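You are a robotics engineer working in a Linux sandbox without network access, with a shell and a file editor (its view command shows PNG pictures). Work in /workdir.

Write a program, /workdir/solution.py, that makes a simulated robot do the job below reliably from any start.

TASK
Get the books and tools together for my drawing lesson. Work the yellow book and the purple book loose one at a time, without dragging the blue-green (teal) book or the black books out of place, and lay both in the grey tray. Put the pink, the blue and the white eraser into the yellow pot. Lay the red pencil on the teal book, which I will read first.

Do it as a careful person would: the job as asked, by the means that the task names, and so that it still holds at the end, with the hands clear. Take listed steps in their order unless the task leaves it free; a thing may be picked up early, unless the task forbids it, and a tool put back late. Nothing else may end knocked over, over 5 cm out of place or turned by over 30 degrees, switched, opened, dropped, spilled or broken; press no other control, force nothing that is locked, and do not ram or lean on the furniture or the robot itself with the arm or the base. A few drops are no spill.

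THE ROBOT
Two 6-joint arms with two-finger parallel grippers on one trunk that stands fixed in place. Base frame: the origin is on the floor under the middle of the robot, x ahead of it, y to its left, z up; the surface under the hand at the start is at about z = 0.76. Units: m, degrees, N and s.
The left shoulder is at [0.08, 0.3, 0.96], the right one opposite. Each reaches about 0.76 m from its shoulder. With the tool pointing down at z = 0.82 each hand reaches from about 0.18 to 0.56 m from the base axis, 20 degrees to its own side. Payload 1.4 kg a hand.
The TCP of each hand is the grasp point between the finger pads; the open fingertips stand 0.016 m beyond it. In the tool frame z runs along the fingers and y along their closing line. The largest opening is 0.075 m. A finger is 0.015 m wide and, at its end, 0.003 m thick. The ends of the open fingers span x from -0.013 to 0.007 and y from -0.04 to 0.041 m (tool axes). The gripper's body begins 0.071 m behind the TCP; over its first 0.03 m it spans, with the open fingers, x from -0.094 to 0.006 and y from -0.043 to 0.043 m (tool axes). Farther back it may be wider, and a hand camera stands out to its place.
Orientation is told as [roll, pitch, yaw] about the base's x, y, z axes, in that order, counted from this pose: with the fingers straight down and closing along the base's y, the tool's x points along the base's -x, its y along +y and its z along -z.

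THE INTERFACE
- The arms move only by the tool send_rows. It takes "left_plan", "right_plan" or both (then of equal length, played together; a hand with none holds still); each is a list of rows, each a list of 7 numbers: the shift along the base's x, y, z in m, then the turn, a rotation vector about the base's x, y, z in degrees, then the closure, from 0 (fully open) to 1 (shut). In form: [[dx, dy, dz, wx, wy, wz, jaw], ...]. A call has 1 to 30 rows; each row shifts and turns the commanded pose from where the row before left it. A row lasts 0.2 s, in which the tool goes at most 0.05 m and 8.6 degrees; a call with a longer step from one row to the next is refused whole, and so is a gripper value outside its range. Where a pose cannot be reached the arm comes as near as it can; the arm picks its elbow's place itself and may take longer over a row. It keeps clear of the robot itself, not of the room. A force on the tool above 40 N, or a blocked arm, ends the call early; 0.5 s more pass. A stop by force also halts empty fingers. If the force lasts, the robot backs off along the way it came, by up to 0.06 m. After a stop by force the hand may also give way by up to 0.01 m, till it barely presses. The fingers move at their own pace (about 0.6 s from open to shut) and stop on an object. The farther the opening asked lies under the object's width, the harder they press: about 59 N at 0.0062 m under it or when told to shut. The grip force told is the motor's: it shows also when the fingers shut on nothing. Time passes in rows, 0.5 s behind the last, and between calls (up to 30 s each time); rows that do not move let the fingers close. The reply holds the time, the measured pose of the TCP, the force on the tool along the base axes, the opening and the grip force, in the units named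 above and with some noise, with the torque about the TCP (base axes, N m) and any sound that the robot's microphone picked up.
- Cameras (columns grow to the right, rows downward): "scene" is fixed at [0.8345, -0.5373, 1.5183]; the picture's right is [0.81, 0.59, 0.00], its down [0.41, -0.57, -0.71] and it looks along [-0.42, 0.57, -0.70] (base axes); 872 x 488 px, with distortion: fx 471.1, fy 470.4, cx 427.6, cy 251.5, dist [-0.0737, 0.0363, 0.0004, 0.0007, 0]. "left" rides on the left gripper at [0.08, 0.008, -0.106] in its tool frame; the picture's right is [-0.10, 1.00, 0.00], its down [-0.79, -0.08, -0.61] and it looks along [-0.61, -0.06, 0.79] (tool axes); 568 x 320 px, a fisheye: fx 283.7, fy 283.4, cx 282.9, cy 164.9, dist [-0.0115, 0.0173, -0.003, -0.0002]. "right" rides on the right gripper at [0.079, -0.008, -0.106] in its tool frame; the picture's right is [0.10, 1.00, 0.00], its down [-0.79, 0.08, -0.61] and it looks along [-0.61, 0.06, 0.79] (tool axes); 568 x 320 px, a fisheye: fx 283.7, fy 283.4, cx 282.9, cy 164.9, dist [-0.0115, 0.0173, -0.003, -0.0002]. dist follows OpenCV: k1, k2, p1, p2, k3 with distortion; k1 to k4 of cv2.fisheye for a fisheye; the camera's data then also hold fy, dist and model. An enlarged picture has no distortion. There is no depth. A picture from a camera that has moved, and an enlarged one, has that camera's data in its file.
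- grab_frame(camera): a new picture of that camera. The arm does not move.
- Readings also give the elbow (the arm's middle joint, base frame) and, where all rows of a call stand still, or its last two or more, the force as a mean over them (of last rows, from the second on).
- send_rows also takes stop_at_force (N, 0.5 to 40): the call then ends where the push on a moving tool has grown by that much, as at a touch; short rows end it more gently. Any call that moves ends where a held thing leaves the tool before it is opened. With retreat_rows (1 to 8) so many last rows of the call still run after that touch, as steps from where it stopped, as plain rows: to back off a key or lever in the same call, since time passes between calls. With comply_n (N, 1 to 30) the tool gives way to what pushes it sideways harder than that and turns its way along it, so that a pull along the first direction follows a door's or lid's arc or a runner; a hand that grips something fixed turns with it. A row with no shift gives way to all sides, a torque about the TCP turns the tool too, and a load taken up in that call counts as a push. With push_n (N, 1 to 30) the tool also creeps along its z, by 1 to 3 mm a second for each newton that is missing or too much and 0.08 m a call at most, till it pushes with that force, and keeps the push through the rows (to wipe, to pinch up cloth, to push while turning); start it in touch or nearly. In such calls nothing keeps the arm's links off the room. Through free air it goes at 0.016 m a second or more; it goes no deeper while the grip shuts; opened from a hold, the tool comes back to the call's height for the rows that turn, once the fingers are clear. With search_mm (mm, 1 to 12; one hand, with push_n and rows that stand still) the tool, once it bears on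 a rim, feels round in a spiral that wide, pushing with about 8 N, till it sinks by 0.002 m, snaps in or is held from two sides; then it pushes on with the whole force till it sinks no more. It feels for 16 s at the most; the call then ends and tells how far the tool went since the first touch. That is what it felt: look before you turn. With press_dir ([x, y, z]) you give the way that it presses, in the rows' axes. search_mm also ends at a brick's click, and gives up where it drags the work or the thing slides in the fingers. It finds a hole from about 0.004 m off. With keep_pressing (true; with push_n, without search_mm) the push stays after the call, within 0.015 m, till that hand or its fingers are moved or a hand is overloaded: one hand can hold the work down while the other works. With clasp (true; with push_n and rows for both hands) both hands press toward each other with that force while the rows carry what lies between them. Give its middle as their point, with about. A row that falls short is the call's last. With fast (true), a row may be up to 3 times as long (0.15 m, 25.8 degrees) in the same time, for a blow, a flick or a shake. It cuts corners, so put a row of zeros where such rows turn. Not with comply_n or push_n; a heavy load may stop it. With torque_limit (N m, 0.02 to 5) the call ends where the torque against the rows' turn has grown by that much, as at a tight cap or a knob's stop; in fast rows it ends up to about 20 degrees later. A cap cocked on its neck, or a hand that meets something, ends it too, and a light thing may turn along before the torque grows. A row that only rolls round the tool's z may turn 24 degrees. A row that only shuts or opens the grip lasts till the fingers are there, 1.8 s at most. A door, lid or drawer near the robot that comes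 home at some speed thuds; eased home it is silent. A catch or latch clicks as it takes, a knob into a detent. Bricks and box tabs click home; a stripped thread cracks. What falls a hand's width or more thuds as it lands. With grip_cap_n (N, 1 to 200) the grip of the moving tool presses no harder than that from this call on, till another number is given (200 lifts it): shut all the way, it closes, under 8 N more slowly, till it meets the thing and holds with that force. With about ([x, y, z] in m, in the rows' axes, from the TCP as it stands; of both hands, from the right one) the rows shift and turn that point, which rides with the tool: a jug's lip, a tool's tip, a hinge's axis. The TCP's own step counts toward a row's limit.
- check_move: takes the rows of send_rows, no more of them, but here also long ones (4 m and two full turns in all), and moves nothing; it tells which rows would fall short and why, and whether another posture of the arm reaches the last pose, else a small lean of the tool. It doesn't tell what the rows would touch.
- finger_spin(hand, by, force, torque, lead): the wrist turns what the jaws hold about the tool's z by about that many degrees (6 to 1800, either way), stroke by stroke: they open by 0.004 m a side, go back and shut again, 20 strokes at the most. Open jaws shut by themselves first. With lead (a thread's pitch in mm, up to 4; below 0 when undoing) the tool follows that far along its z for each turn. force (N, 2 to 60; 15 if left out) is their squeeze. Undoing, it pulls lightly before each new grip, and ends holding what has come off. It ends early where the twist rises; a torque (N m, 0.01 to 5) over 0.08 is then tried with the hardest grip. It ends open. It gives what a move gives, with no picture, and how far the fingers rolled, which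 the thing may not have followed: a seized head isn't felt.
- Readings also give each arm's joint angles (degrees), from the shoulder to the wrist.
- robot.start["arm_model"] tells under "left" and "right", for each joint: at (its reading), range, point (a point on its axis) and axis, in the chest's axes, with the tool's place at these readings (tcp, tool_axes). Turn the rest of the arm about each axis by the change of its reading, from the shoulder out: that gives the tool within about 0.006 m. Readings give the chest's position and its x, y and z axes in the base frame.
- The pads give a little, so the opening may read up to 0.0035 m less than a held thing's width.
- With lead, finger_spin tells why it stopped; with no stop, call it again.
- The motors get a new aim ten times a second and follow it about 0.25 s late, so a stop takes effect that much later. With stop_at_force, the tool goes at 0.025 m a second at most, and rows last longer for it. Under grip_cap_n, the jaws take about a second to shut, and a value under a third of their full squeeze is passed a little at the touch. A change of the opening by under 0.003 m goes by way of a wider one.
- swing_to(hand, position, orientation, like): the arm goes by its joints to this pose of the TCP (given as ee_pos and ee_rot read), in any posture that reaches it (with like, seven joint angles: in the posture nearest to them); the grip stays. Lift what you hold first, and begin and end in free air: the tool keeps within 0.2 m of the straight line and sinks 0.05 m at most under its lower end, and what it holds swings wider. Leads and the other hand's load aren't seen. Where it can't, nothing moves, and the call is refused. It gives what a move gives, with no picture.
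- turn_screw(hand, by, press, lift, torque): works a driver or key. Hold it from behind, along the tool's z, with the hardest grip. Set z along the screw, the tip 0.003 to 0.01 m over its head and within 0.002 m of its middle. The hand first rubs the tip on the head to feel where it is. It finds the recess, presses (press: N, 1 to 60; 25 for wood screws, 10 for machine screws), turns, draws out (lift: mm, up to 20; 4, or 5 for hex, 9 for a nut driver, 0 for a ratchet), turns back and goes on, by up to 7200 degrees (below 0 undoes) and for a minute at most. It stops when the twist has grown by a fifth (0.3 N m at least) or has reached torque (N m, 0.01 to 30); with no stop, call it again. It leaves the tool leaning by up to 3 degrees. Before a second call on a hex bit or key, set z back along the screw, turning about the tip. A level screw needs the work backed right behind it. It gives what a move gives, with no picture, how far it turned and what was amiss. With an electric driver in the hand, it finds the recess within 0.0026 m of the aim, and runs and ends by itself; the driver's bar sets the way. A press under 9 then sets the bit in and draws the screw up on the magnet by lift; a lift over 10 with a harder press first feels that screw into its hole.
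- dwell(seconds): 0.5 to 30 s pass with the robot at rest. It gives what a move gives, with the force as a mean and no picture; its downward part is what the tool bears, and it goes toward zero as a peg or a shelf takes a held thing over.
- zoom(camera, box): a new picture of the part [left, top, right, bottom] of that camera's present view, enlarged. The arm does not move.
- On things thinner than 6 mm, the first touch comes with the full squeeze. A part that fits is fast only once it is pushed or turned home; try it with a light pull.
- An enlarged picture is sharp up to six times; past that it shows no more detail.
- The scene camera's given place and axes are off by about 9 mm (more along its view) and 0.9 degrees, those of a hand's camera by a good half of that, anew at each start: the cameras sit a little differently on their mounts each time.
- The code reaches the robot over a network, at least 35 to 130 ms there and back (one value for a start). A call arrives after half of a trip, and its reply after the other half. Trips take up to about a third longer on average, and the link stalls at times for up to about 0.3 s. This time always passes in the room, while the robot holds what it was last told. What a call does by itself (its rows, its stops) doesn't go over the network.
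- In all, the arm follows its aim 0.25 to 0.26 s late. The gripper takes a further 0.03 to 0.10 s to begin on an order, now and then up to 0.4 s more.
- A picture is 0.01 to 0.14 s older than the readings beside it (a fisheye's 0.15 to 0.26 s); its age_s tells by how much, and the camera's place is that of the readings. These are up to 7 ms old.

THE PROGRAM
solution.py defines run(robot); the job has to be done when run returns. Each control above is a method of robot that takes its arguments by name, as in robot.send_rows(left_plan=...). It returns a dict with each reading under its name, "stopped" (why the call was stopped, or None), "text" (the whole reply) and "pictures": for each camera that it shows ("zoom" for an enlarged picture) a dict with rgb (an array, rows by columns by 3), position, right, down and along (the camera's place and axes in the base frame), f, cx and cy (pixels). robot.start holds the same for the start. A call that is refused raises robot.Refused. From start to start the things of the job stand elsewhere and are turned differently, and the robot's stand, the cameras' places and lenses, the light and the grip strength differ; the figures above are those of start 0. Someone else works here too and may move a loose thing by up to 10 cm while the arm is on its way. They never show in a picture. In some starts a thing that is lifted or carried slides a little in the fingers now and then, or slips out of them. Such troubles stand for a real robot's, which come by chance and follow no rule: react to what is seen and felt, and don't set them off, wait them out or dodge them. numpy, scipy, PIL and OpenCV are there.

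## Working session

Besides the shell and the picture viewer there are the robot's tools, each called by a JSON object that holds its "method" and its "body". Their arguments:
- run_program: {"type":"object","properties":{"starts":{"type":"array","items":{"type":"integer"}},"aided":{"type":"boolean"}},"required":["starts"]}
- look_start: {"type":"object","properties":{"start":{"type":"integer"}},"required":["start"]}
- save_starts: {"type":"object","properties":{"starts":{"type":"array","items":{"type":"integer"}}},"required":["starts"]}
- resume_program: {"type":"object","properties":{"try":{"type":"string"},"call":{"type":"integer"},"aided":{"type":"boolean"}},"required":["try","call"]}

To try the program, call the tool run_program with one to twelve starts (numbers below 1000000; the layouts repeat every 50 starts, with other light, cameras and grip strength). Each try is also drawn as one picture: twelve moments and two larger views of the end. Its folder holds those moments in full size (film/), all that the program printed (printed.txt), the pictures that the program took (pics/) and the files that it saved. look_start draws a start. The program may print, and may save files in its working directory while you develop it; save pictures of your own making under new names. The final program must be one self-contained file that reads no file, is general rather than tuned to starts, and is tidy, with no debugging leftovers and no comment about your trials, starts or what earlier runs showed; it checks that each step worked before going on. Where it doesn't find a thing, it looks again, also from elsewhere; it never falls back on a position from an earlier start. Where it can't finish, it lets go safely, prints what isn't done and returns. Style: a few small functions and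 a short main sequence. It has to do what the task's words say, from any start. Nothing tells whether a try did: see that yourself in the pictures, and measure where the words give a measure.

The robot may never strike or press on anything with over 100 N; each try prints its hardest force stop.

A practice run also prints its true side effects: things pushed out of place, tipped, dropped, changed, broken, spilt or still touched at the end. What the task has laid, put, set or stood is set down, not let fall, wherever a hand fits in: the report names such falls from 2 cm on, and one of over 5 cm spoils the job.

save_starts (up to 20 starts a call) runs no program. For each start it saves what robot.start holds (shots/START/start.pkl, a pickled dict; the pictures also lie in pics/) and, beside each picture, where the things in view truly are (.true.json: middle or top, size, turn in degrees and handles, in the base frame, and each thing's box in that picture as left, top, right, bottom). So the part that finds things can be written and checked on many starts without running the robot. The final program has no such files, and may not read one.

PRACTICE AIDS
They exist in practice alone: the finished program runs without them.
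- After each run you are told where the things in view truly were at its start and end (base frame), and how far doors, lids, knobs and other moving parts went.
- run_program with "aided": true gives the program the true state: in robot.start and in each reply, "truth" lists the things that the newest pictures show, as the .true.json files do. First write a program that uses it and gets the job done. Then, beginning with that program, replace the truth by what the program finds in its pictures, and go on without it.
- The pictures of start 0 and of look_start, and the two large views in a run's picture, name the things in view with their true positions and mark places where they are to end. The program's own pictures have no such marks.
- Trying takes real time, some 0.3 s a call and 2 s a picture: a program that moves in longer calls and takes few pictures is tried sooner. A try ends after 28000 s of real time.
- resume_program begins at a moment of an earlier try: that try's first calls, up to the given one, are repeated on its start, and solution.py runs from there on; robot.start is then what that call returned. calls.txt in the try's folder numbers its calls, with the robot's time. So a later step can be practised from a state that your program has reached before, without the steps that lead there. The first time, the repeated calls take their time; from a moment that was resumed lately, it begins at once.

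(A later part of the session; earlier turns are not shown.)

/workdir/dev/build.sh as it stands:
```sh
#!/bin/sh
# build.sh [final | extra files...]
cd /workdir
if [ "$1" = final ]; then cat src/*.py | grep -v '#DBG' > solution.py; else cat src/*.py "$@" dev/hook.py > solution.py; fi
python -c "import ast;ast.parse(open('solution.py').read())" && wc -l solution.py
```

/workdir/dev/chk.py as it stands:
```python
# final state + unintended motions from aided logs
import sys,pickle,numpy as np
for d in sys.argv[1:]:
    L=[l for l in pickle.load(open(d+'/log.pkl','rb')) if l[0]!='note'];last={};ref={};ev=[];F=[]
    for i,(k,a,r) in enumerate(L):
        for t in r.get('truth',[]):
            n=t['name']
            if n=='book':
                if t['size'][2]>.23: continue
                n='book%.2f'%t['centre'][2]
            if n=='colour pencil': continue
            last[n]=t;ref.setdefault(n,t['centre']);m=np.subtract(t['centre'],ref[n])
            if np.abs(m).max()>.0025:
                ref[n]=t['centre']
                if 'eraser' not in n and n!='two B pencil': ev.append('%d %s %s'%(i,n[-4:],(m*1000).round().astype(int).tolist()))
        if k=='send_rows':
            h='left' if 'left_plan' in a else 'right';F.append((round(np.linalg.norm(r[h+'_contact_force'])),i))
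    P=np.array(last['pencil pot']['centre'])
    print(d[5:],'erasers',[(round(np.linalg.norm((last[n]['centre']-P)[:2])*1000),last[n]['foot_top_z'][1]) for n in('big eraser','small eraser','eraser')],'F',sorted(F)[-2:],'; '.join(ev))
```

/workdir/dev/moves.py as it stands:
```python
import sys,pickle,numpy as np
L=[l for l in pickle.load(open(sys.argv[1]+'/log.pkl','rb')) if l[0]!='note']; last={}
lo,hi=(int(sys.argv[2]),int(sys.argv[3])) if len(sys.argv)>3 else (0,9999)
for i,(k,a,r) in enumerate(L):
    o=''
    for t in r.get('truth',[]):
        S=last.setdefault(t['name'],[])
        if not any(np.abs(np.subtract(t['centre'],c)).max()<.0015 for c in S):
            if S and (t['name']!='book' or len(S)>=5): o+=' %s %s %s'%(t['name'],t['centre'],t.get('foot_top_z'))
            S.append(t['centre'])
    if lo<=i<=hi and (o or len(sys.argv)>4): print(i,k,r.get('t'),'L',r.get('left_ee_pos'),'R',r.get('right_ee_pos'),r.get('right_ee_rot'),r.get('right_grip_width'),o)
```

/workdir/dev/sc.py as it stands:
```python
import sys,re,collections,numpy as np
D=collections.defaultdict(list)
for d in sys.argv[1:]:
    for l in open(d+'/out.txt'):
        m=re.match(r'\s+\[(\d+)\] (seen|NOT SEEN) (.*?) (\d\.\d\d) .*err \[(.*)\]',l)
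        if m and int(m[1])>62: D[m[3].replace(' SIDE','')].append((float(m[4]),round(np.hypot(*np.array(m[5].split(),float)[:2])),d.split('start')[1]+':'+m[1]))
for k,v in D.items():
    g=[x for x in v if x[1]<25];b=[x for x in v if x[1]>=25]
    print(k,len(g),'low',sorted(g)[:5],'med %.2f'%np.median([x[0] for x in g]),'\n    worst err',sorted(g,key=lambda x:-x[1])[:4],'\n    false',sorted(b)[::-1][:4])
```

{"method": "run_program", "body": {"starts": [67,68,69,70,72,73,74,75,76,77,79,81], "aided": true}}

```text
start 67: the program ran to its end; ended at 544 s after 306 calls; force stops 0; side effects: none; picture: runs/025_start67/film.png
truly, at the start (base frame, m): book middle [0.57, 0.272, 0.913], turned 5.0 degrees; drawing tray middle [0.62, -0.05, 0.792], turned 0.0 degrees; book middle [0.59, 0.272, 0.879], turned 5.0 degrees; big eraser middle [0.446, 0.124, 0.766], turned -174.0 degrees; pencil pot middle [0.397, -0.099, 0.81], turned -65.0 degrees; eraser middle [0.305, -0.15, 0.766], turned -179.0 degrees; small eraser middle [0.426, -0.288, 0.765], turned -64.0 degrees; two B pencil middle [0.365, 0.081, 0.764], turned 69.0 degrees; book middle [0.61, 0.28, 0.845], turned 5.0 degrees; book middle [0.63, 0.276, 0.811], turned 5.0 degrees; book middle [0.63, 0.28, 0.777], turned 5.0 degrees; soft pencil middle [0.645, -0.335, 0.764], turned 3.0 degrees; hard pencil middle [0.65, -0.3, 0.764], turned -8.0 degrees; shavings drawer middle [0.716, -0.465, 0.781], slid to 0.0 (shut 0.0, open 0.05); sharpener crank middle [0.72, -0.534, 0.819], turned to 0.0 degrees (shut 0.0, open 360.0)
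truly, at the end (base frame, m): book middle [0.653, -0.045, 0.781], turned -175.0 degrees; drawing tray middle [0.62, -0.05, 0.792], turned 0.0 degrees; book middle [0.649, -0.047, 0.815], turned -176.0 degrees; pencil pot middle [0.408, -0.094, 0.81], turned -66.0 degrees; two B pencil middle [0.594, 0.279, 0.866], turned 120.0 degrees; book middle [0.61, 0.28, 0.845], turned 4.0 degrees
truly, parts that move: shavings drawer slides from 0 (shut) to 50 (open) mm: 0 at the start, 0 to 0 on the way, 0 at the end; sharpener crank turns from 0 (shut) to 360 (open) degrees: 0 at the start, 0 to 0 on the way, 0 at the end; eraser drawer slides from 0 (shut) to 320 (open) mm: 0 at the start, 0 to 0 on the way, 0 at the end; instrument drawer slides from 0 (shut) to 320 (open) mm: 0 at the start, 0 to 0 on the way, 0 at the end; lamp head turns from -25 (shut) to 20 (open) degrees: 0 at the start, 0 to 0 on the way, 0 at the end
[306] Not in its place: nothing

start 68: the program ran to its end; ended at 508 s after 300 calls; force stops 0; side effects: none; picture: runs/025_start68/film.png
truly, at the start (base frame, m): book middle [0.52, 0.222, 0.913], turned 5.0 degrees; drawing tray middle [0.57, -0.1, 0.792], turned 0.0 degrees; book middle [0.54, 0.222, 0.879], turned 5.0 degrees; big eraser middle [0.376, 0.003, 0.766], turned -111.0 degrees; pencil pot middle [0.358, -0.136, 0.81], turned -77.0 degrees; eraser middle [0.401, -0.28, 0.766], turned 37.0 degrees; small eraser middle [0.269, -0.267, 0.765], turned -174.0 degrees; two B pencil middle [0.304, 0.068, 0.764], turned -113.0 degrees; book middle [0.56, 0.23, 0.845], turned 5.0 degrees; hard pencil middle [0.6, -0.35, 0.764], turned -8.0 degrees; soft pencil middle [0.595, -0.385, 0.764], turned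 3.0 degrees; book middle [0.58, 0.226, 0.811], turned 5.0 degrees; book middle [0.58, 0.23, 0.777], turned 5.0 degrees; shavings drawer middle [0.666, -0.515, 0.781], slid to 0.0 (shut 0.0, open 0.05); colour pencil middle [0.79, -0.285, 0.764], turned 1.0 degrees; colour pencil middle [0.8, -0.25, 0.764], turned -2.0 degrees
truly, at the end (base frame, m): book middle [0.602, -0.089, 0.781], turned -168.0 degrees; drawing tray middle [0.57, -0.1, 0.792], turned 0.0 degrees; book middle [0.597, -0.091, 0.815], turned -169.0 degrees; pencil pot middle [0.358, -0.136, 0.81], turned -77.0 degrees; eraser middle [0.357, -0.136, 0.795], turned 27.0 degrees; two B pencil middle [0.542, 0.225, 0.866], turned -91.0 degrees; book middle [0.56, 0.23, 0.845], turned -45.0 degrees
truly, parts that move: shavings drawer slides from 0 (shut) to 50 (open) mm: 0 at the start, 0 to 0 on the way, 0 at the end; lamp switch turns from -10 (shut) to 10 (open) degrees: 10 at the start, 10 to 10 on the way, 10 at the end; eraser drawer slides from 0 (shut) to 320 (open) mm: 0 at the start, 0 to 0 on the way, 0 at the end; sharpener crank turns from 0 (shut) to 360 (open) degrees: 0 at the start, 0 to 0 on the way, 0 at the end; pencil drawer slides from 0 (shut) to 320 (open) mm: 0 at the start, 0 to 0 on the way, 0 at the end
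[300] Not in its place: nothing

start 69: the program ran to its end; ended at 517 s after 300 calls; force stops 0; side effects: none; picture: runs/025_start69/film.png
truly, at the start (base frame, m): book middle [0.57, 0.222, 0.913], turned 5.0 degrees; drawing tray middle [0.62, -0.1, 0.792], turned 0.0 degrees; book middle [0.59, 0.222, 0.879], turned 5.0 degrees; big eraser middle [0.442, 0.112, 0.766], turned -139.0 degrees; pencil pot middle [0.411, -0.142, 0.81], turned -81.0 degrees; eraser middle [0.316, -0.298, 0.766], turned -82.0 degrees; small eraser middle [0.372, -0.391, 0.765], turned 100.0 degrees; two B pencil middle [0.336, -0.069, 0.764], turned -87.0 degrees; book middle [0.61, 0.23, 0.845], turned 5.0 degrees; book middle [0.63, 0.226, 0.811], turned 5.0 degrees; book middle [0.63, 0.23, 0.777], turned 5.0 degrees; hard pencil middle [0.65, -0.35, 0.764], turned -8.0 degrees; soft pencil middle [0.645, -0.385, 0.764], turned 3.0 degrees; shavings drawer middle [0.716, -0.515, 0.781], slid to 0.0 (shut 0.0, open 0.05); sharpener crank middle [0.72, -0.584, 0.819], turned to 0.0 degrees (shut 0.0, open 360.0)
truly, at the end (base frame, m): book middle [0.66, -0.091, 0.781], turned -178.0 degrees; drawing tray middle [0.62, -0.1, 0.792], turned 0.0 degrees; book middle [0.663, -0.095, 0.815], turned -179.0 degrees; pencil pot middle [0.411, -0.142, 0.81], turned -82.0 degrees; two B pencil middle [0.596, 0.23, 0.866], turned -60.0 degrees; book middle [0.61, 0.23, 0.845], turned 4.0 degrees
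truly, parts that move: shavings drawer slides from 0 (shut) to 50 (open) mm: 0 at the start, 0 to 0 on the way, 0 at the end; sharpener crank turns from 0 (shut) to 360 (open) degrees: 0 at the start, 0 to 0 on the way, 0 at the end; eraser drawer slides from 0 (shut) to 320 (open) mm: 0 at the start, 0 to 0 on the way, 0 at the end; instrument drawer slides from 0 (shut) to 320 (open) mm: 0 at the start, 0 to 0 on the way, 0 at the end; lamp head turns from -25 (shut) to 20 (open) degrees: 0 at the start, 0 to 0 on the way, 0 at the end; lamp switch turns from -10 (shut) to 10 (open) degrees: 10 at the start, 10 to 10 on the way, 10 at the end; pencil drawer slides from 0 (shut) to 320 (open) mm: 0 at the start, 0 to 0 on the way, 0 at the end
[300] Not in its place: nothing

start 70: the program ran to its end; ended at 555 s after 324 calls; force stops 0; side effects: none; picture: runs/025_start70/film.png
truly, at the start (base frame, m): book middle [0.57, 0.172, 0.913], turned 5.0 degrees; drawing tray middle [0.62, -0.15, 0.792], turned 0.0 degrees; book middle [0.59, 0.172, 0.879], turned 5.0 degrees; big eraser middle [0.36, -0.057, 0.766], turned 73.0 degrees; pencil pot middle [0.43, -0.157, 0.81], turned -89.0 degrees; eraser middle [0.412, -0.241, 0.766], turned 52.0 degrees; small eraser middle [0.423, -0.422, 0.765], turned 44.0 degrees; two B pencil middle [0.416, 0.044, 0.764], turned 96.0 degrees; book middle [0.61, 0.18, 0.845], turned 5.0 degrees; book middle [0.63, 0.176, 0.811], turned 5.0 degrees; book middle [0.63, 0.18, 0.777], turned 5.0 degrees; hard pencil middle [0.65, -0.4, 0.764], turned -8.0 degrees; soft pencil middle [0.645, -0.435, 0.764], turned 3.0 degrees; shavings drawer middle [0.716, -0.565, 0.781], slid to 0.0 (shut 0.0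, open 0.05)
truly, at the end (base frame, m): book middle [0.649, -0.144, 0.781], turned -172.0 degrees; drawing tray middle [0.62, -0.15, 0.792], turned 0.0 degrees; book middle [0.646, -0.146, 0.815], turned -173.0 degrees; pencil pot middle [0.43, -0.157, 0.81], turned -89.0 degrees; two B pencil middle [0.598, 0.175, 0.866], turned -91.0 degrees; book middle [0.61, 0.18, 0.845], turned -45.0 degrees
truly, parts that move: shavings drawer slides from 0 (shut) to 50 (open) mm: 0 at the start, 0 to 0 on the way, 0 at the end; eraser drawer slides from 0 (shut) to 320 (open) mm: 0 at the start, 0 to 0 on the way, 0 at the end; instrument drawer slides from 0 (shut) to 320 (open) mm: 0 at the start, 0 to 0 on the way, 0 at the end; lamp head turns from -25 (shut) to 20 (open) degrees: 0 at the start, 0 to 0 on the way, 0 at the end; lamp switch turns from -10 (shut) to 10 (open) degrees: 10 at the start, 10 to 10 on the way, 10 at the end; pencil drawer slides from 0 (shut) to 320 (open) mm: 0 at the start, 0 to 0 on the way, 0 at the end; sharpener crank turns from 0 (shut) to 360 (open) degrees: 0 at the start, 0 to 0 on the way, 0 at the end
[214] Trouble: the blue eraser is not in the fingers
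[324] Not in its place: nothing

start 72: the program ran to its end; ended at 606 s after 334 calls; force stops 0; side effects: none; picture: runs/025_start72/film.png
truly, at the start (base frame, m): book middle [0.57, 0.222, 0.913], turned 5.0 degrees; drawing tray middle [0.677, -0.044, 0.792], turned 92.0 degrees; book middle [0.59, 0.222, 0.879], turned 5.0 degrees; big eraser middle [0.421, 0.084, 0.766], turned 167.0 degrees; pencil pot middle [0.357, -0.173, 0.81], turned -139.0 degrees; eraser middle [0.428, -0.356, 0.766], turned -160.0 degrees; small eraser middle [0.372, -0.354, 0.765], turned -130.0 degrees; two B pencil middle [0.419, 0.014, 0.764], turned -6.0 degrees; book middle [0.61, 0.23, 0.845], turned 5.0 degrees; book middle [0.63, 0.226, 0.811], turned 5.0 degrees; book middle [0.63, 0.23, 0.777], turned 5.0 degrees; hard pencil middle [0.65, -0.35, 0.764], turned -8.0 degrees; soft pencil middle [0.645, -0.385, 0.764], turned 3.0 degrees; shavings drawer middle [0.716, -0.515, 0.781], slid to 0.0 (shut 0.0, open 0.05); sharpener crank middle [0.72, -0.584, 0.819], turned to 0.0 degrees (shut 0.0, open 360.0)
truly, at the end (base frame, m): book middle [0.726, -0.039, 0.781], turned -169.0 degrees; drawing tray middle [0.678, -0.044, 0.792], turned 92.0 degrees; book middle [0.726, -0.039, 0.815], turned 171.0 degrees; pencil pot middle [0.354, -0.179, 0.81], turned -136.0 degrees; two B pencil middle [0.602, 0.228, 0.866], turned 89.0 degrees; book middle [0.61, 0.23, 0.845], turned 4.0 degrees
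truly, parts that move: shavings drawer slides from 0 (shut) to 50 (open) mm: 0 at the start, 0 to 0 on the way, 0 at the end; sharpener crank turns from 0 (shut) to 360 (open) degrees: 0 at the start, 0 to 0 on the way, 0 at the end; eraser drawer slides from 0 (shut) to 320 (open) mm: 0 at the start, 0 to 0 on the way, 0 at the end; instrument drawer slides from 0 (shut) to 320 (open) mm: 0 at the start, 0 to 0 on the way, 0 at the end; lamp head turns from -25 (shut) to 20 (open) degrees: 0 at the start, 0 to 0 on the way, 0 at the end; lamp switch turns from -10 (shut) to 10 (open) degrees: 10 at the start, 10 to 10 on the way, 10 at the end; pencil drawer slides from 0 (shut) to 320 (open) mm: 0 at the start, 0 to 0 on the way, 0 at the end
[334] Not in its place: nothing

start 73: the program ran to its end; ended at 575 s after 331 calls; force stops 0; side effects: none; picture: runs/025_start73/film.png
truly, at the start (base frame, m): book middle [0.62, 0.222, 0.913], turned 5.0 degrees; drawing tray middle [0.67, -0.1, 0.792], turned 0.0 degrees; book middle [0.64, 0.222, 0.879], turned 5.0 degrees; big eraser middle [0.486, 0.029, 0.766], turned 114.0 degrees; pencil pot middle [0.468, -0.163, 0.81], turned -174.0 degrees; eraser middle [0.366, -0.196, 0.766], turned 21.0 degrees; small eraser middle [0.455, -0.381, 0.765], turned -92.0 degrees; two B pencil middle [0.388, 0.078, 0.764], turned 123.0 degrees; book middle [0.66, 0.23, 0.845], turned 5.0 degrees; book middle [0.68, 0.226, 0.811], turned 5.0 degrees; book middle [0.68, 0.23, 0.777], turned 5.0 degrees; hard pencil middle [0.7, -0.35, 0.764], turned -8.0 degrees; soft pencil middle [0.695, -0.385, 0.764], turned 3.0 degrees; shavings drawer middle [0.766, -0.515, 0.781], slid to 0.0 (shut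 0.0, open 0.05)
truly, at the end (base frame, m): book middle [0.707, -0.094, 0.781], turned -175.0 degrees; drawing tray middle [0.671, -0.1, 0.792], turned 0.0 degrees; book middle [0.699, -0.097, 0.815], turned -176.0 degrees; pencil pot middle [0.468, -0.163, 0.81], turned -174.0 degrees; two B pencil middle [0.647, 0.231, 0.866], turned 61.0 degrees; book middle [0.66, 0.23, 0.845], turned 4.0 degrees
truly, parts that move: shavings drawer slides from 0 (shut) to 50 (open) mm: 0 at the start, 0 to 0 on the way, 0 at the end; eraser drawer slides from 0 (shut) to 320 (open) mm: 0 at the start, 0 to 0 on the way, 0 at the end; instrument drawer slides from 0 (shut) to 320 (open) mm: 0 at the start, 0 to 0 on the way, 0 at the end; lamp head turns from -25 (shut) to 20 (open) degrees: 0 at the start, 0 to 0 on the way, 0 at the end; lamp switch turns from -10 (shut) to 10 (open) degrees: 10 at the start, 10 to 10 on the way, 10 at the end; sharpener crank turns from 0 (shut) to 360 (open) degrees: 0 at the start, 0 to 0 on the way, 0 at the end
[179] Trouble: the pink eraser is not in the fingers
[331] Not in its place: nothing

start 74: the program ran to its end; ended at 530 s after 301 calls; force stops 0; side effects: none; picture: runs/025_start74/film.png
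truly, at the start (base frame, m): book middle [0.57, 0.172, 0.913], turned 5.0 degrees; drawing tray middle [0.62, -0.15, 0.792], turned 0.0 degrees; book middle [0.59, 0.172, 0.879], turned 5.0 degrees; big eraser middle [0.453, 0.054, 0.766], turned 71.0 degrees; pencil pot middle [0.356, -0.19, 0.81], turned 22.0 degrees; eraser middle [0.403, -0.295, 0.766], turned -72.0 degrees; small eraser middle [0.397, -0.382, 0.765], turned -118.0 degrees; two B pencil middle [0.402, -0.034, 0.764], turned 83.0 degrees; book middle [0.61, 0.18, 0.845], turned 5.0 degrees; book middle [0.63, 0.176, 0.811], turned 5.0 degrees; book middle [0.63, 0.18, 0.777], turned 5.0 degrees; hard pencil middle [0.65, -0.4, 0.764], turned -8.0 degrees; soft pencil middle [0.645, -0.435, 0.764], turned 3.0 degrees; shavings drawer middle [0.716, -0.565, 0.781], slid to 0.0 (shut 0.0, open 0.05)
truly, at the end (base frame, m): book middle [0.651, -0.143, 0.781], turned 169.0 degrees; drawing tray middle [0.62, -0.15, 0.792], turned 0.0 degrees; book middle [0.642, -0.15, 0.815], turned 150.0 degrees; pencil pot middle [0.356, -0.19, 0.81], turned 22.0 degrees; two B pencil middle [0.594, 0.171, 0.866], turned -91.0 degrees; book middle [0.61, 0.18, 0.845], turned -36.0 degrees
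truly, parts that move: shavings drawer slides from 0 (shut) to 50 (open) mm: 0 at the start, 0 to 0 on the way, 0 at the end; eraser drawer slides from 0 (shut) to 320 (open) mm: 0 at the start, 0 to 0 on the way, 0 at the end; instrument drawer slides from 0 (shut) to 320 (open) mm: 0 at the start, 0 to 0 on the way, 0 at the end; lamp switch turns from -10 (shut) to 10 (open) degrees: 10 at the start, 10 to 10 on the way, 10 at the end; lamp head turns from -25 (shut) to 20 (open) degrees: 0 at the start, 0 to 0 on the way, 0 at the end; pencil drawer slides from 0 (shut) to 320 (open) mm: 0 at the start, 0 to 0 on the way, 0 at the end; sharpener crank turns from 0 (shut) to 360 (open) degrees: 0 at the start, 0 to 0 on the way, 0 at the end
[301] Not in its place: nothing

start 75: the program ran to its end; ended at 511 s after 296 calls; force stops 0; side effects: none; picture: runs/025_start75/film.png
truly, at the start (base frame, m): book middle [0.57, 0.222, 0.913], turned 5.0 degrees; drawing tray middle [0.62, -0.1, 0.792], turned 0.0 degrees; book middle [0.59, 0.222, 0.879], turned 5.0 degrees; big eraser middle [0.37, 0.106, 0.766], turned -133.0 degrees; pencil pot middle [0.394, -0.17, 0.81], turned -174.0 degrees; eraser middle [0.398, -0.342, 0.766], turned 27.0 degrees; small eraser middle [0.341, -0.384, 0.765], turned 4.0 degrees; two B pencil middle [0.367, -0.035, 0.764], turned -91.0 degrees; book middle [0.61, 0.23, 0.845], turned 5.0 degrees; book middle [0.63, 0.226, 0.811], turned 5.0 degrees; book middle [0.63, 0.23, 0.777], turned 5.0 degrees; hard pencil middle [0.65, -0.35, 0.764], turned -8.0 degrees; soft pencil middle [0.645, -0.385, 0.764], turned 3.0 degrees; shavings drawer middle [0.716, -0.515, 0.781], slid to 0.0 (shut 0.0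, open 0.05); sharpener crank middle [0.72, -0.584, 0.819], turned to 0.0 degrees (shut 0.0, open 360.0)
truly, at the end (base frame, m): book middle [0.652, -0.095, 0.781], turned -178.0 degrees; drawing tray middle [0.62, -0.1, 0.792], turned 0.0 degrees; book middle [0.65, -0.098, 0.815], turned -180.0 degrees; pencil pot middle [0.394, -0.17, 0.81], turned -174.0 degrees; two B pencil middle [0.602, 0.227, 0.866], turned 90.0 degrees; book middle [0.61, 0.23, 0.845], turned 4.0 degrees
truly, parts that move: shavings drawer slides from 0 (shut) to 50 (open) mm: 0 at the start, 0 to 0 on the way, 0 at the end; sharpener crank turns from 0 (shut) to 360 (open) degrees: 0 at the start, 0 to 0 on the way, 0 at the end; eraser drawer slides from 0 (shut) to 320 (open) mm: 0 at the start, 0 to 0 on the way, 0 at the end; instrument drawer slides from 0 (shut) to 320 (open) mm: 0 at the start, 0 to 0 on the way, 0 at the end; lamp head turns from -25 (shut) to 20 (open) degrees: 0 at the start, 0 to 0 on the way, 0 at the end; lamp switch turns from -10 (shut) to 10 (open) degrees: 10 at the start, 10 to 10 on the way, 10 at the end; pencil drawer slides from 0 (shut) to 320 (open) mm: 0 at the start, 0 to 0 on the way, 0 at the end
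[296] Not in its place: nothing

start 76: the program ran to its end; ended at 539 s after 313 calls; force stops 0; side effects: none; picture: runs/025_start76/film.png
truly, at the start (base frame, m): book middle [0.57, 0.222, 0.913], turned 5.0 degrees; drawing tray middle [0.62, -0.1, 0.792], turned 0.0 degrees; book middle [0.59, 0.222, 0.879], turned 5.0 degrees; big eraser middle [0.38, -0.021, 0.766], turned 112.0 degrees; pencil pot middle [0.425, -0.114, 0.81], turned -2.0 degrees; eraser middle [0.34, -0.298, 0.766], turned 167.0 degrees; small eraser middle [0.373, -0.215, 0.765], turned 92.0 degrees; two B pencil middle [0.428, 0.088, 0.764], turned -58.0 degrees; book middle [0.61, 0.23, 0.845], turned 5.0 degrees; book middle [0.63, 0.226, 0.811], turned 5.0 degrees; book middle [0.63, 0.23, 0.777], turned 5.0 degrees; hard pencil middle [0.65, -0.35, 0.764], turned -8.0 degrees; soft pencil middle [0.645, -0.385, 0.764], turned 3.0 degrees; shavings drawer middle [0.716, -0.515, 0.781], slid to 0.0 (shut 0.0, open 0.05); sharpener crank middle [0.72, -0.584, 0.819], turned to 0.0 degrees (shut 0.0, open 360.0)
truly, at the end (base frame, m): book middle [0.654, -0.095, 0.781], turned -176.0 degrees; drawing tray middle [0.62, -0.1, 0.792], turned 0.0 degrees; book middle [0.648, -0.097, 0.815], turned -177.0 degrees; pencil pot middle [0.425, -0.114, 0.81], turned -2.0 degrees; two B pencil middle [0.595, 0.227, 0.866], turned -120.0 degrees; book middle [0.61, 0.23, 0.845], turned 4.0 degrees
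truly, parts that move: shavings drawer slides from 0 (shut) to 50 (open) mm: 0 at the start, 0 to 0 on the way, 0 at the end; sharpener crank turns from 0 (shut) to 360 (open) degrees: 0 at the start, 0 to 0 on the way, 0 at the end; eraser drawer slides from 0 (shut) to 320 (open) mm: 0 at the start, 0 to 0 on the way, 0 at the end; instrument drawer slides from 0 (shut) to 320 (open) mm: 0 at the start, 0 to 0 on the way, 0 at the end; lamp head turns from -25 (shut) to 20 (open) degrees: 0 at the start, 0 to 0 on the way, 0 at the end; lamp switch turns from -10 (shut) to 10 (open) degrees: 10 at the start, 10 to 10 on the way, 10 at the end; pencil drawer slides from 0 (shut) to 320 (open) mm: 0 at the start, 0 to 0 on the way, 0 at the end
[313] Not in its place: nothing

start 77: the program ran to its end; ended at 505 s after 295 calls; force stops 0; side effects: none; picture: runs/025_start77/film.png
truly, at the start (base frame, m): book middle [0.57, 0.222, 0.913], turned 5.0 degrees; drawing tray middle [0.62, -0.1, 0.792], turned 0.0 degrees; book middle [0.59, 0.222, 0.879], turned 5.0 degrees; big eraser middle [0.405, -0.018, 0.766], turned -134.0 degrees; pencil pot middle [0.335, -0.152, 0.81], turned -92.0 degrees; eraser middle [0.306, -0.24, 0.766], turned -126.0 degrees; small eraser middle [0.454, -0.28, 0.765], turned -68.0 degrees; two B pencil middle [0.312, 0.098, 0.764], turned -76.0 degrees; book middle [0.61, 0.23, 0.845], turned 5.0 degrees; eraser drawer middle [0.497, -0.257, 0.659], slid to 0.0 (shut 0.0, open 0.32); book middle [0.63, 0.226, 0.811], turned 5.0 degrees; book middle [0.63, 0.23, 0.777], turned 5.0 degrees; hard pencil middle [0.65, -0.35, 0.764], turned -8.0 degrees; soft pencil middle [0.645, -0.385, 0.764], turned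 3.0 degrees; instrument drawer middle [0.497, 0.15, 0.659], slid to 0.0 (shut 0.0, open 0.32); pencil drawer middle [0.497, 0.557, 0.659], slid to 0.0 (shut 0.0, open 0.32)
truly, at the end (base frame, m): book middle [0.655, -0.092, 0.781], turned -176.0 degrees; drawing tray middle [0.62, -0.1, 0.792], turned 0.0 degrees; book middle [0.649, -0.096, 0.815], turned -178.0 degrees; pencil pot middle [0.335, -0.152, 0.81], turned -92.0 degrees; two B pencil middle [0.596, 0.225, 0.866], turned -119.0 degrees; book middle [0.61, 0.23, 0.845], turned -35.0 degrees; pencil drawer middle [0.497, 0.557, 0.659], slid to 0.0 (shut 0.0, open 0.32)
truly, parts that move: eraser drawer slides from 0 (shut) to 320 (open) mm: 0 at the start, 0 to 0 on the way, 0 at the end; instrument drawer slides from 0 (shut) to 320 (open) mm: 0 at the start, 0 to 0 on the way, 0 at the end; pencil drawer slides from 0 (shut) to 320 (open) mm: 0 at the start, 0 to 0 on the way, 0 at the end; shavings drawer slides from 0 (shut) to 50 (open) mm: 0 at the start, 0 to 0 on the way, 0 at the end; sharpener crank turns from 0 (shut) to 360 (open) degrees: 0 at the start, 0 to 0 on the way, 0 at the end
[295] Not in its place: nothing

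start 79: the program ran to its end; ended at 515 s after 295 calls; force stops 0; side effects: none; picture: runs/025_start79/film.png
truly, at the start (base frame, m): book middle [0.57, 0.172, 0.913], turned 5.0 degrees; drawing tray middle [0.597, -0.145, 0.792], turned 6.0 degrees; book middle [0.59, 0.172, 0.879], turned 5.0 degrees; big eraser middle [0.407, 0.069, 0.766], turned 1.0 degrees; pencil pot middle [0.329, -0.217, 0.81], turned 19.0 degrees; eraser middle [0.489, -0.419, 0.766], turned 81.0 degrees; small eraser middle [0.304, -0.41, 0.765], turned 135.0 degrees; two B pencil middle [0.379, -0.051, 0.764], turned -149.0 degrees; book middle [0.61, 0.18, 0.845], turned 5.0 degrees; book middle [0.63, 0.176, 0.811], turned 5.0 degrees; book middle [0.63, 0.18, 0.777], turned 5.0 degrees; hard pencil middle [0.65, -0.4, 0.764], turned -8.0 degrees; soft pencil middle [0.645, -0.435, 0.764], turned 3.0 degrees; shavings drawer middle [0.716, -0.565, 0.781], slid to 0.0 (shut 0.0, open 0.05)
truly, at the end (base frame, m): book middle [0.63, -0.137, 0.781], turned -171.0 degrees; drawing tray middle [0.597, -0.145, 0.792], turned 6.0 degrees; book middle [0.628, -0.139, 0.815], turned -171.0 degrees; pencil pot middle [0.329, -0.217, 0.81], turned 19.0 degrees; eraser middle [0.334, -0.222, 0.795], turned 179.0 degrees; two B pencil middle [0.599, 0.176, 0.866], turned -91.0 degrees; book middle [0.61, 0.18, 0.845], turned 4.0 degrees
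truly, parts that move: shavings drawer slides from 0 (shut) to 50 (open) mm: 0 at the start, 0 to 0 on the way, 0 at the end; eraser drawer slides from 0 (shut) to 320 (open) mm: 0 at the start, 0 to 0 on the way, 0 at the end; instrument drawer slides from 0 (shut) to 320 (open) mm: 0 at the start, 0 to 0 on the way, 0 at the end; lamp head turns from -25 (shut) to 20 (open) degrees: 0 at the start, 0 to 0 on the way, 0 at the end; lamp switch turns from -10 (shut) to 10 (open) degrees: 10 at the start, 10 to 10 on the way, 10 at the end; pencil drawer slides from 0 (shut) to 320 (open) mm: 0 at the start, 0 to 0 on the way, 0 at the end; sharpener crank turns from 0 (shut) to 360 (open) degrees: 0 at the start, 0 to 0 on the way, 0 at the end
[295] Not in its place: nothing

start 81: the program ran to its end; ended at 580 s after 334 calls; force stops 0; side effects: none; picture: runs/025_start81/film.png
truly, at the start (base frame, m): book middle [0.57, 0.272, 0.913], turned 5.0 degrees; drawing tray middle [0.62, -0.05, 0.792], turned 0.0 degrees; book middle [0.59, 0.272, 0.879], turned 5.0 degrees; big eraser middle [0.412, 0.078, 0.766], turned -36.0 degrees; pencil pot middle [0.409, -0.093, 0.81], turned -63.0 degrees; eraser middle [0.388, -0.307, 0.766], turned -54.0 degrees; small eraser middle [0.31, -0.202, 0.765], turned -31.0 degrees; two B pencil middle [0.342, 0.138, 0.764], turned -164.0 degrees; book middle [0.61, 0.28, 0.845], turned 5.0 degrees; book middle [0.63, 0.276, 0.811], turned 5.0 degrees; book middle [0.63, 0.28, 0.777], turned 5.0 degrees; soft pencil middle [0.645, -0.335, 0.764], turned 3.0 degrees; hard pencil middle [0.65, -0.3, 0.764], turned -8.0 degrees; shavings drawer middle [0.716, -0.465, 0.781], slid to 0.0 (shut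 0.0, open 0.05); sharpener crank middle [0.72, -0.534, 0.819], turned to 0.0 degrees (shut 0.0, open 360.0)
truly, at the end (base frame, m): book middle [0.655, -0.045, 0.781], turned -163.0 degrees; drawing tray middle [0.621, -0.05, 0.792], turned 0.0 degrees; book middle [0.663, -0.034, 0.815], turned -162.0 degrees; pencil pot middle [0.409, -0.094, 0.81], turned -63.0 degrees; two B pencil middle [0.602, 0.278, 0.866], turned -61.0 degrees; book middle [0.61, 0.28, 0.845], turned 4.0 degrees
truly, parts that move: shavings drawer slides from 0 (shut) to 50 (open) mm: 0 at the start, 0 to 0 on the way, 0 at the end; sharpener crank turns from 0 (shut) to 360 (open) degrees: 0 at the start, 0 to 0 on the way, 0 at the end; eraser drawer slides from 0 (shut) to 320 (open) mm: 0 at the start, 0 to 0 on the way, 0 at the end; instrument drawer slides from 0 (shut) to 320 (open) mm: 0 at the start, 0 to 0 on the way, 0 at the end; lamp head turns from -25 (shut) to 20 (open) degrees: 0 at the start, 0 to 0 on the way, 0 at the end
[221] Trouble: the blue eraser is not in the fingers
[334] Not in its place: nothing
```

```bash
cd /workdir; python dev/chk.py runs/025_*; python dev/sc.py runs/025_* | cut -c1-200; for s in 70 73 81; do grep -B5 "not in the fingers" runs/025_start$s/out.txt | grep '|' | cut -c1-160; done
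```

```text
025_start67 erasers [(5, 0.778), (3, 0.789), (24, 0.802)] F [(10, 177), (14, 180)] 251  pot [11, 5, 0]
025_start68 erasers [(2, 0.778), (4, 0.789), (1, 0.801)] F [(10, 292), (12, 210)] 
025_start69 erasers [(6, 0.778), (5, 0.789), (2, 0.801)] F [(11, 100), (12, 246)] 
025_start70 erasers [(4, 0.778), (5, 0.789), (2, 0.801)] F [(10, 147), (10, 270)] 
025_start72 erasers [(5, 0.778), (20, 0.783), (13, 0.798)] F [(10, 144), (11, 112)] 227  pot [-3, -4, 0]
025_start73 erasers [(6, 0.778), (4, 0.789), (2, 0.801)] F [(13, 201), (15, 148)] 
025_start74 erasers [(1, 0.778), (7, 0.789), (4, 0.801)] F [(11, 98), (13, 296)] 
025_start75 erasers [(2, 0.778), (3, 0.789), (6, 0.801)] F [(14, 100), (14, 178)] 
025_start76 erasers [(5, 0.778), (6, 0.789), (3, 0.801)] F [(10, 151), (10, 305)] 
025_start77 erasers [(2, 0.778), (21, 0.783), (3, 0.79)] F [(10, 241), (12, 149)] 
025_start79 erasers [(3, 0.778), (7, 0.789), (7, 0.801)] F [(12, 167), (12, 288)] 
025_start81 erasers [(5, 0.778), (4, 0.789), (4, 0.801)] F [(12, 182), (13, 218)] 
tray 24 low [(0.41, 3, '74:115'), (0.42, 2, '69:116'), (0.44, 3, '79:115'), (0.44, 4, '73:116'), (0.45, 2, '75:116')] med 0.47 
    worst err [(0.53, 7, '68:67'), (0.5, 4, '68:117'), (0.52, 4, '69:67'), (0.5, 4, '70:67')] 
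    false []
yellow book 37 low [(0.6, 2, '67:73'), (0.61, 4, '68:73'), (0.61, 4, '69:73'), (0.61, 4, '79:73'), (0.63, 1, '81:111')] med 0.68 
    worst err [(0.69, 7, '68:111'), (0.68, 6, '69:89'), (0.66, 6, '69:110'), (0.75, 6, '70:89')] 
    false []
purple book 37 low [(0.64, 2, '77:159'), (0.65, 1, '69:159'), (0.65, 2, '76:161'), (0.66, 3, '68:162'), (0.67, 2, '70:157')] med 0.73 
    worst err [(0.72, 5, '68:140'), (0.76, 5, '72:194'), (0.77, 5, '81:141'), (0.67, 5, '81:162')] 
    false []
pot 76 low [(0.35, 1, '73:206'), (0.35, 3, '74:198'), (0.35, 4, '81:268'), (0.36, 2, '79:180'), (0.36, 3, '81:230')] med 0.43 
    worst err [(0.38, 6, '81:186'), (0.37, 5, '77:182'), (0.36, 5, '77:247'), (0.38, 5, '81:285')] 
    false []
pink eraser 26 low [(0.66, 3, '73:195'), (0.72, 4, '67:170'), (0.72, 4, '67:174'), (0.72, 5, '73:191'), (0.73, 3, '69:172')] med 0.82 
    worst err [(0.89, 5, '68:171'), (0.72, 5, '73:191'), (0.72, 4, '67:170'), (0.72, 4, '67:174')] 
    false []
blue eraser 28 low [(0.78, 4, '77:205'), (0.79, 1, '72:238'), (0.82, 4, '75:205'), (0.83, 3, '69:208'), (0.83, 4, '79:203')] med 0.88 
    worst err [(0.93, 7, '70:229'), (0.91, 6, '70:207'), (0.89, 6, '70:225'), (0.86, 5, '68:203')] 
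    false []
white eraser 24 low [(0.68, 4, '77:238'), (0.81, 4, '68:244'), (0.82, 3, '77:234'), (0.82, 4, '79:236'), (0.82, 6, '68:240')] med 0.87 
    worst err [(0.82, 6, '68:240'), (0.93, 5, '69:242'), (0.83, 5, '70:266'), (0.87, 4, '67:247')] 
    false []
teal book 12 low [(0.74, 2, '77:265'), (0.75, 0, '73:302'), (0.75, 2, '72:304'), (0.75, 3, '75:266'), (0.76, 2, '70:294')] med 0.76 
    worst err [(0.76, 4, '68:272'), (0.78, 4, '81:306'), (0.76, 3, '67:277'), (0.75, 3, '75:266')] 
    false []
red pencil 36 low [(0.6, 2, '73:309'), (0.62, 1, '68:279'), (0.62, 1, '79:271'), (0.63, 1, '72:311'), (0.63, 1, '76:290')] med 0.73 
    worst err [(0.88, 6, '72:332'), (0.73, 6, '74:278'), (0.83, 6, '75:294'), (0.84, 5, '68:298')] 
    false []
   [210] touch 4 -0.4 rows 6 w 0.0363 f [0.7, 0.5, 4.5] | blue eraser [0.362, -0.449, 0.765] [0.76, 0.771]
   [176] touch 4 4.1 rows 5 w 0.0415 f [0.2, 1.3, 1.1] | pink eraser [0.476, 0.094, 0.766] [0.76, 0.773]
   [218] touch 4 2.4 rows 6 w 0.0360 f [-3.7, 0.2, 12.1] | blue eraser [0.35, -0.263, 0.765] [0.76, 0.771]
```

```bash
cd /workdir; grep -A8 "\[247\]" runs/025_start67/out.txt | cut -c1-160; python dev/moves.py runs/025_start67 246 256; python dev/det.py runs/025_start67 247 252 | cut -c1-200; python dev/clr.py runs/025_start67 251 | tail -14;  echo; grep "\[22[0-9]\]" runs/025_start72/out.txt | cut -c1-160; python dev/det.py runs/025_start72 222 228 | cut -c1-200
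```

```text
   [247] seen white eraser 0.87 [ 0.307 -0.147  0.772] 0.0 err [2. 3. 0.]
   [251] touch 4 2.9 rows 6 w 0.0385 f [-2.4, -0.6, 6.7] | pink eraser [0.405, -0.098, 0.771] [0.765, 0.778] | pot [0.408, -0.094, 0.81] [0.76, 0.86] | blue era
   [252] down [-5. -3. -2.] rows 3 w 0.0385 f [0.1, 0.8, 0.9]
   [254] picked rows 7 w 0.0195 f [-0.4, -1.0, -3.2] | white eraser [0.293, -0.153, 0.819] [0.812, 0.825]
   [257] seen pot 0.37 [ 0.409 -0.093  0.86 ] 0 err [1. 1. 0.]
   [260] seen pot 0.43 [ 0.41  -0.093  0.86 ] 0 err [2. 1. 0.]
   [265] deep [-1. -1. 31.] rows 7 w 0.0195 f [-0.3, 1.1, 2.1] | white eraser [0.408, -0.096, 0.828] [0.822, 0.834]
   wall 0.5
   [270] out rows 10 w 0.0000 f [0.1, -0.7, -2.8] | white eraser [0.414, -0.117, 0.783] [0.765, 0.802]
251 send_rows 446.2 L [0.1886, 0.5349, 0.9896] R [0.3144, -0.1546, 0.772] [0.7, -16.8, -2.6] 0.0385  big eraser [0.405, -0.098, 0.771] [0.765, 0.778] pencil pot [0.408, -0.094, 0.81] [0.76, 0.86] small eraser [0.411, -0.094, 0.783] [0.778, 0.789]
254 send_rows 451.9 L [0.1886, 0.5349, 0.9896] R [0.2928, -0.1634, 0.8249] [-1.5, -13.3, -2.0] 0.0195  eraser [0.293, -0.153, 0.819] [0.812, 0.825]
255 send_rows 454.8 L [0.1887, 0.5349, 0.9896] R [0.3909, -0.1168, 0.9121] [2.2, -13.0, 27.5] 0.0195  eraser [0.39, -0.105, 0.906] [0.9, 0.913]
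247 grab_frame
248 right 6 sum [ 10.5   2.4 -37. ] meas [ 302.5 -157.3  795.4] chain [ 302.4 -157.2  795. ] true [ 299.3 -143.7  802.6] f [0.6, 1.6, 1.9]  {}
        cmd [ 301.  -160.4  791.5]
        settle err [-1.4 -3.3 -3.7] trim [0. 0. 0.]
249 right 3 sum [-1.2 -2.5 -3. ] meas [ 302.2 -160.5  792.4] chain [ 302.6 -160.3  792.4] true [ 299.6 -147.   800.1] f [-0.7, 0.5, 1.8]  {}
        cmd [ 299.8 -162.9  788.5]
        settle err [-1.7 -0.  -1.2] trim [-1.1 -2.7 -2.9]
250 right 3 sum [-1.3 -0.1 -1. ] meas [ 301.1 -161.2  790.8] chain [ 301.6 -160.9  791.1] true [ 298.5 -147.6  798.7] f [0.5, 1.5, 1.4]  {}
        cmd [ 298.5 -163.   787.5]
        settle err [-0.6  0.6  0.2] trim [-2.4 -2.7 -3.9]
251 right 6 sum [  3.7   0.2 -25.4] meas [ 314.4 -154.6  772. ] chain [ 314.1 -154.6  771.7] true [ 310.8 -141.5  780.5] f [-2.4, -0.6, 6.7]  {}
        cmd [ 302.2 -162.8  762. ]
252 right 3 sum [-0.  -0.   6.9] meas [ 309.5 -157.3  771.4] chain [ 309.7 -157.5  771.6] true [ 306.5 -144.3  779.9] f [0.1, 0.8, 0.9]  {}
        cmd [ 302.2 -162.8  769. ]
[ 0.397 -0.099  0.86 ] [{'name': 'pencil pot', 'centre': [0.408, -0.094, 0.81], 'size': [0.082, 0.082, 0.1], 'yaw': -66.0, 'tilt': 0, 'foot_top_z': [0.76, 0.86]}]
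[ 0.296 -0.15   0.793] [ 30.  16. 135.  18.  98.  31.] 0.021 [-0.077  0.046 -0.066]
[ 0.297 -0.15   0.789] [ 30.  17. 135.  17.  98.  31.] 0.017 [-0.077  0.046 -0.066]
[ 0.298 -0.15   0.782] [ 30.  18. 135.  15.  98.  31.] 0.011 [-0.077  0.046 -0.066]
[ 0.299 -0.15   0.776] [ 30.  19. 135.  14.  98.  31.] 0.010 [-0.077  0.046 -0.066]
[ 0.299 -0.15   0.772] [ 30.  20. 136.  13.  98.  31.] 0.006 [-0.094  0.046 -0.066]
[ 0.299 -0.15   0.77 ] [ 30.  21. 136.  12.  98.  31.] 0.004 [-0.094  0.046 -0.066]

   [224] deep [ 0.  0. 32.] rows 3 w 0.0223 f [-0.3, 0.1, 1.3] | pink eraser [0.353, -0.177, 0.827] [0.806, 0.848]
   [229] out rows 10 w 0.0000 f [-1.0, 0.3, -3.0] | pink eraser [0.357, -0.172, 0.771] [0.765, 0.778] | pot [0.354, -0.177, 0.81] [0.76, 0.86]
222 right 3 sum [0.3 0.7 1.5] meas [ 350.2 -180.8  861. ] chain [ 349.9 -180.4  860.7] true [ 351.8 -176.5  861.9] f [-0.5, -0.1, -0.4]  {}
        cmd [ 350.3 -178.7  860.9]
        settle err [0.6 0.3 1.9] trim [-0.2  1.4 -1.7]
223 right 7 sum [ -0.1  -0.  -27.2] meas [ 351.5 -180.   836.7] chain [ 351.9 -179.5  836.9] true [ 353.8 -175.6  838.3] f [0.3, -0.1, 2.0]  {}
        cmd [ 350.2 -178.7  833.8]
        settle err [-1.5 -0.6 -1.5] trim [-0.2  1.4 -1.7]
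224 right 3 sum [-1.2 -0.4 -1.2] meas [ 349.8 -180.3  835.2] chain [ 350.2 -180.2  835.3] true [ 352.2 -176.2  836.8] f [-0.3, 0.1, 1.3]  {}
        cmd [ 349.  -179.2  832.5]
        settle err [0.2 0.1 0. ] trim [-1.3  0.9 -2.9]
225 dwell
226 grab_frame
227 right 2 sum [0. 0. 0.] meas [ 349.7 -180.1  835.2] chain [ 350.2 -180.2  835.3] true [ 352.1 -176.2  836.8] f [-0.1, 0.1, 0.6]  {'grip_cap_n': 200}
        cmd [ 349.  -179.2  832.5]
228 right 2 sum [0. 0. 0.] meas [ 348.3 -180.7  833.8] chain [ 348.1 -180.4  833.3] true [ 350.1 -176.5  834.7] f [-1.7, -0.1, 1.5]  {'grip_cap_n': 20}
        cmd [ 349.  -179.2  832.5]
```

View /workdir/runs/025_start72/film.png

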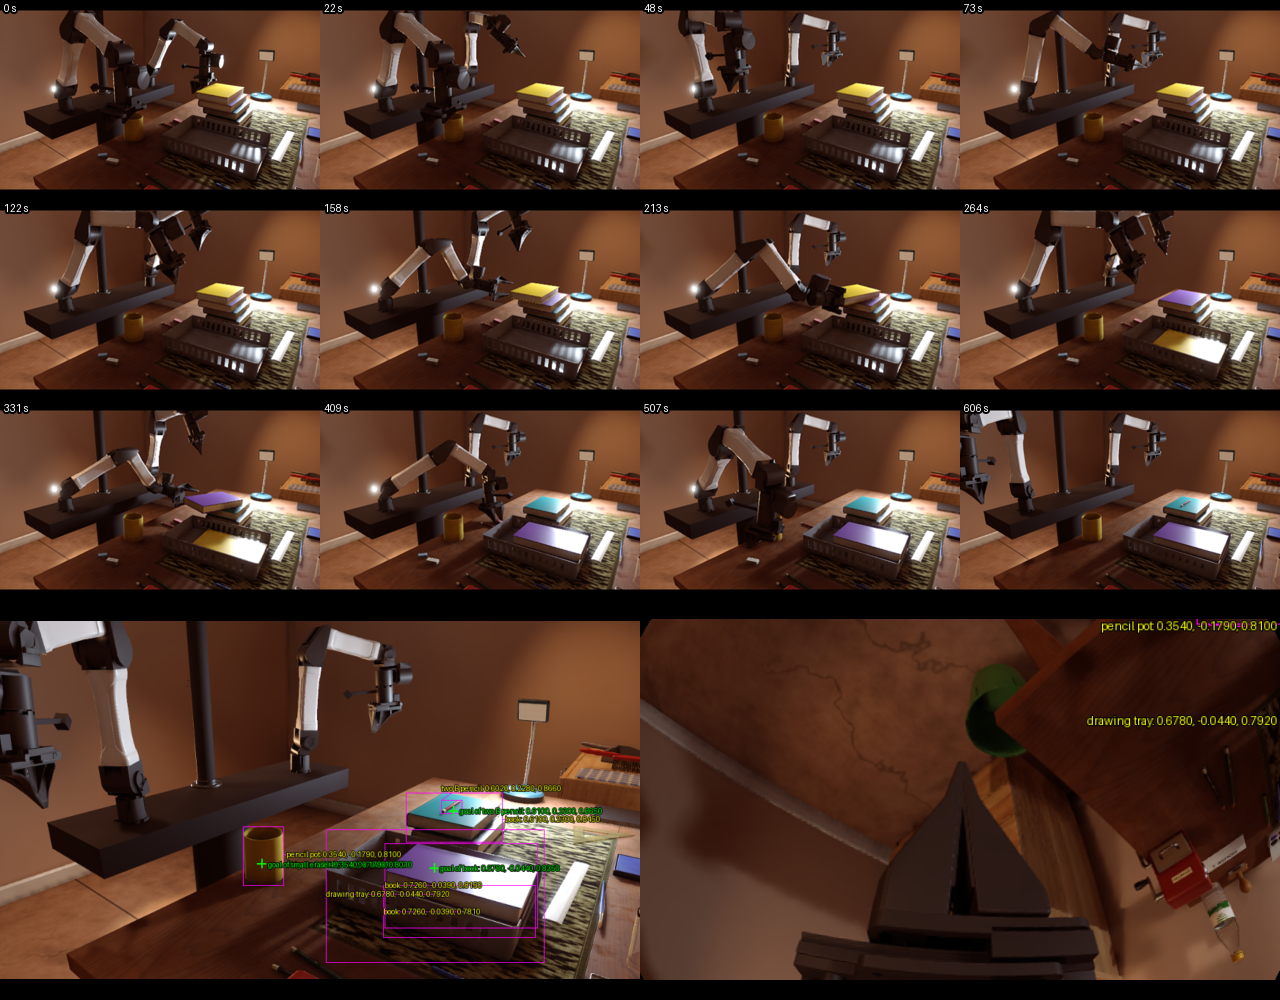

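```bash
cd /workdir; dev/build.sh final; awk 'length>120{print FILENAME": "FNR": "length}' solution.py | wc -l; awk 'length>130{print FNR": "length": "$0}' solution.py | cut -c1-190; python -m pyflakes solution.py 2>&1 | head; grep -c "def " solution.py; ls runs/025_start72 runs/025_start72/film
```

```text
902 solution.py
21
74: 133:         parts = [*hand_parts(width), box((-0.1, 0.03), (-0.04, 0.04), (-0.095, -0.2)), box((0, 0.1), (-0.025, 0.025), (-0.1, -0.15))]
230: 134:             if all(np.linalg.norm(b[0] - a[0]) < step and np.linalg.norm(rotation(a[1], b[1])) < 8 for a, b in zip(poses, poses[1:])):
479: 132:         shape, colour = (cv2.matchTemplate(*pair, cv2.TM_CCORR).clip(0) for pair in zip(layers, template(thing, yaw, cell, radius)))
688: 139:                edge.hold(GRASP, 12, 12, share=1).moved(0.035 * Z), bed.hold(GRASP, 20, share=1).moved(Z * (edge.middle[2] + 0.05 - floor)),
691: 159:     for stage in (GRASP, 42, 0.08, 0.5), (GRASP, 48, 0.065, 0.5), (GRASP, 52, 0.045, 0.5), (0.015, 55, 0.026, 0.4), (0, 57, 0.016, 0.2), (-0.02, 57, 0.016, 0):
798: 160:         ways = [(-2000 * min(other.distance(spot) for other in others), arm, grasp._replace(spot=spot, yaw=yaw)) for spot in spots for yaw in range(0, 360, 30)]
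826: 136:     arm.settle(*(rim.moved(shift) for shift in (0.03 * Z + aside, 0.008 * Z + aside, -0.005 * Z, -0.032 * Z)), step=0.006, within=0.008)
python3.13: No module named pyflakes
96
runs/025_start72:
calls.txt
film
film.png
log.pkl
out.txt
pics
printed.txt
solution.py

runs/025_start72/film:
00_0s.png
01_22s.png
02_48s.png
03_73s.png
04_122s.png
05_158s.png
06_213s.png
07_264s.png
08_331s.png
09_409s.png
10_507s.png
11_606s.png
```

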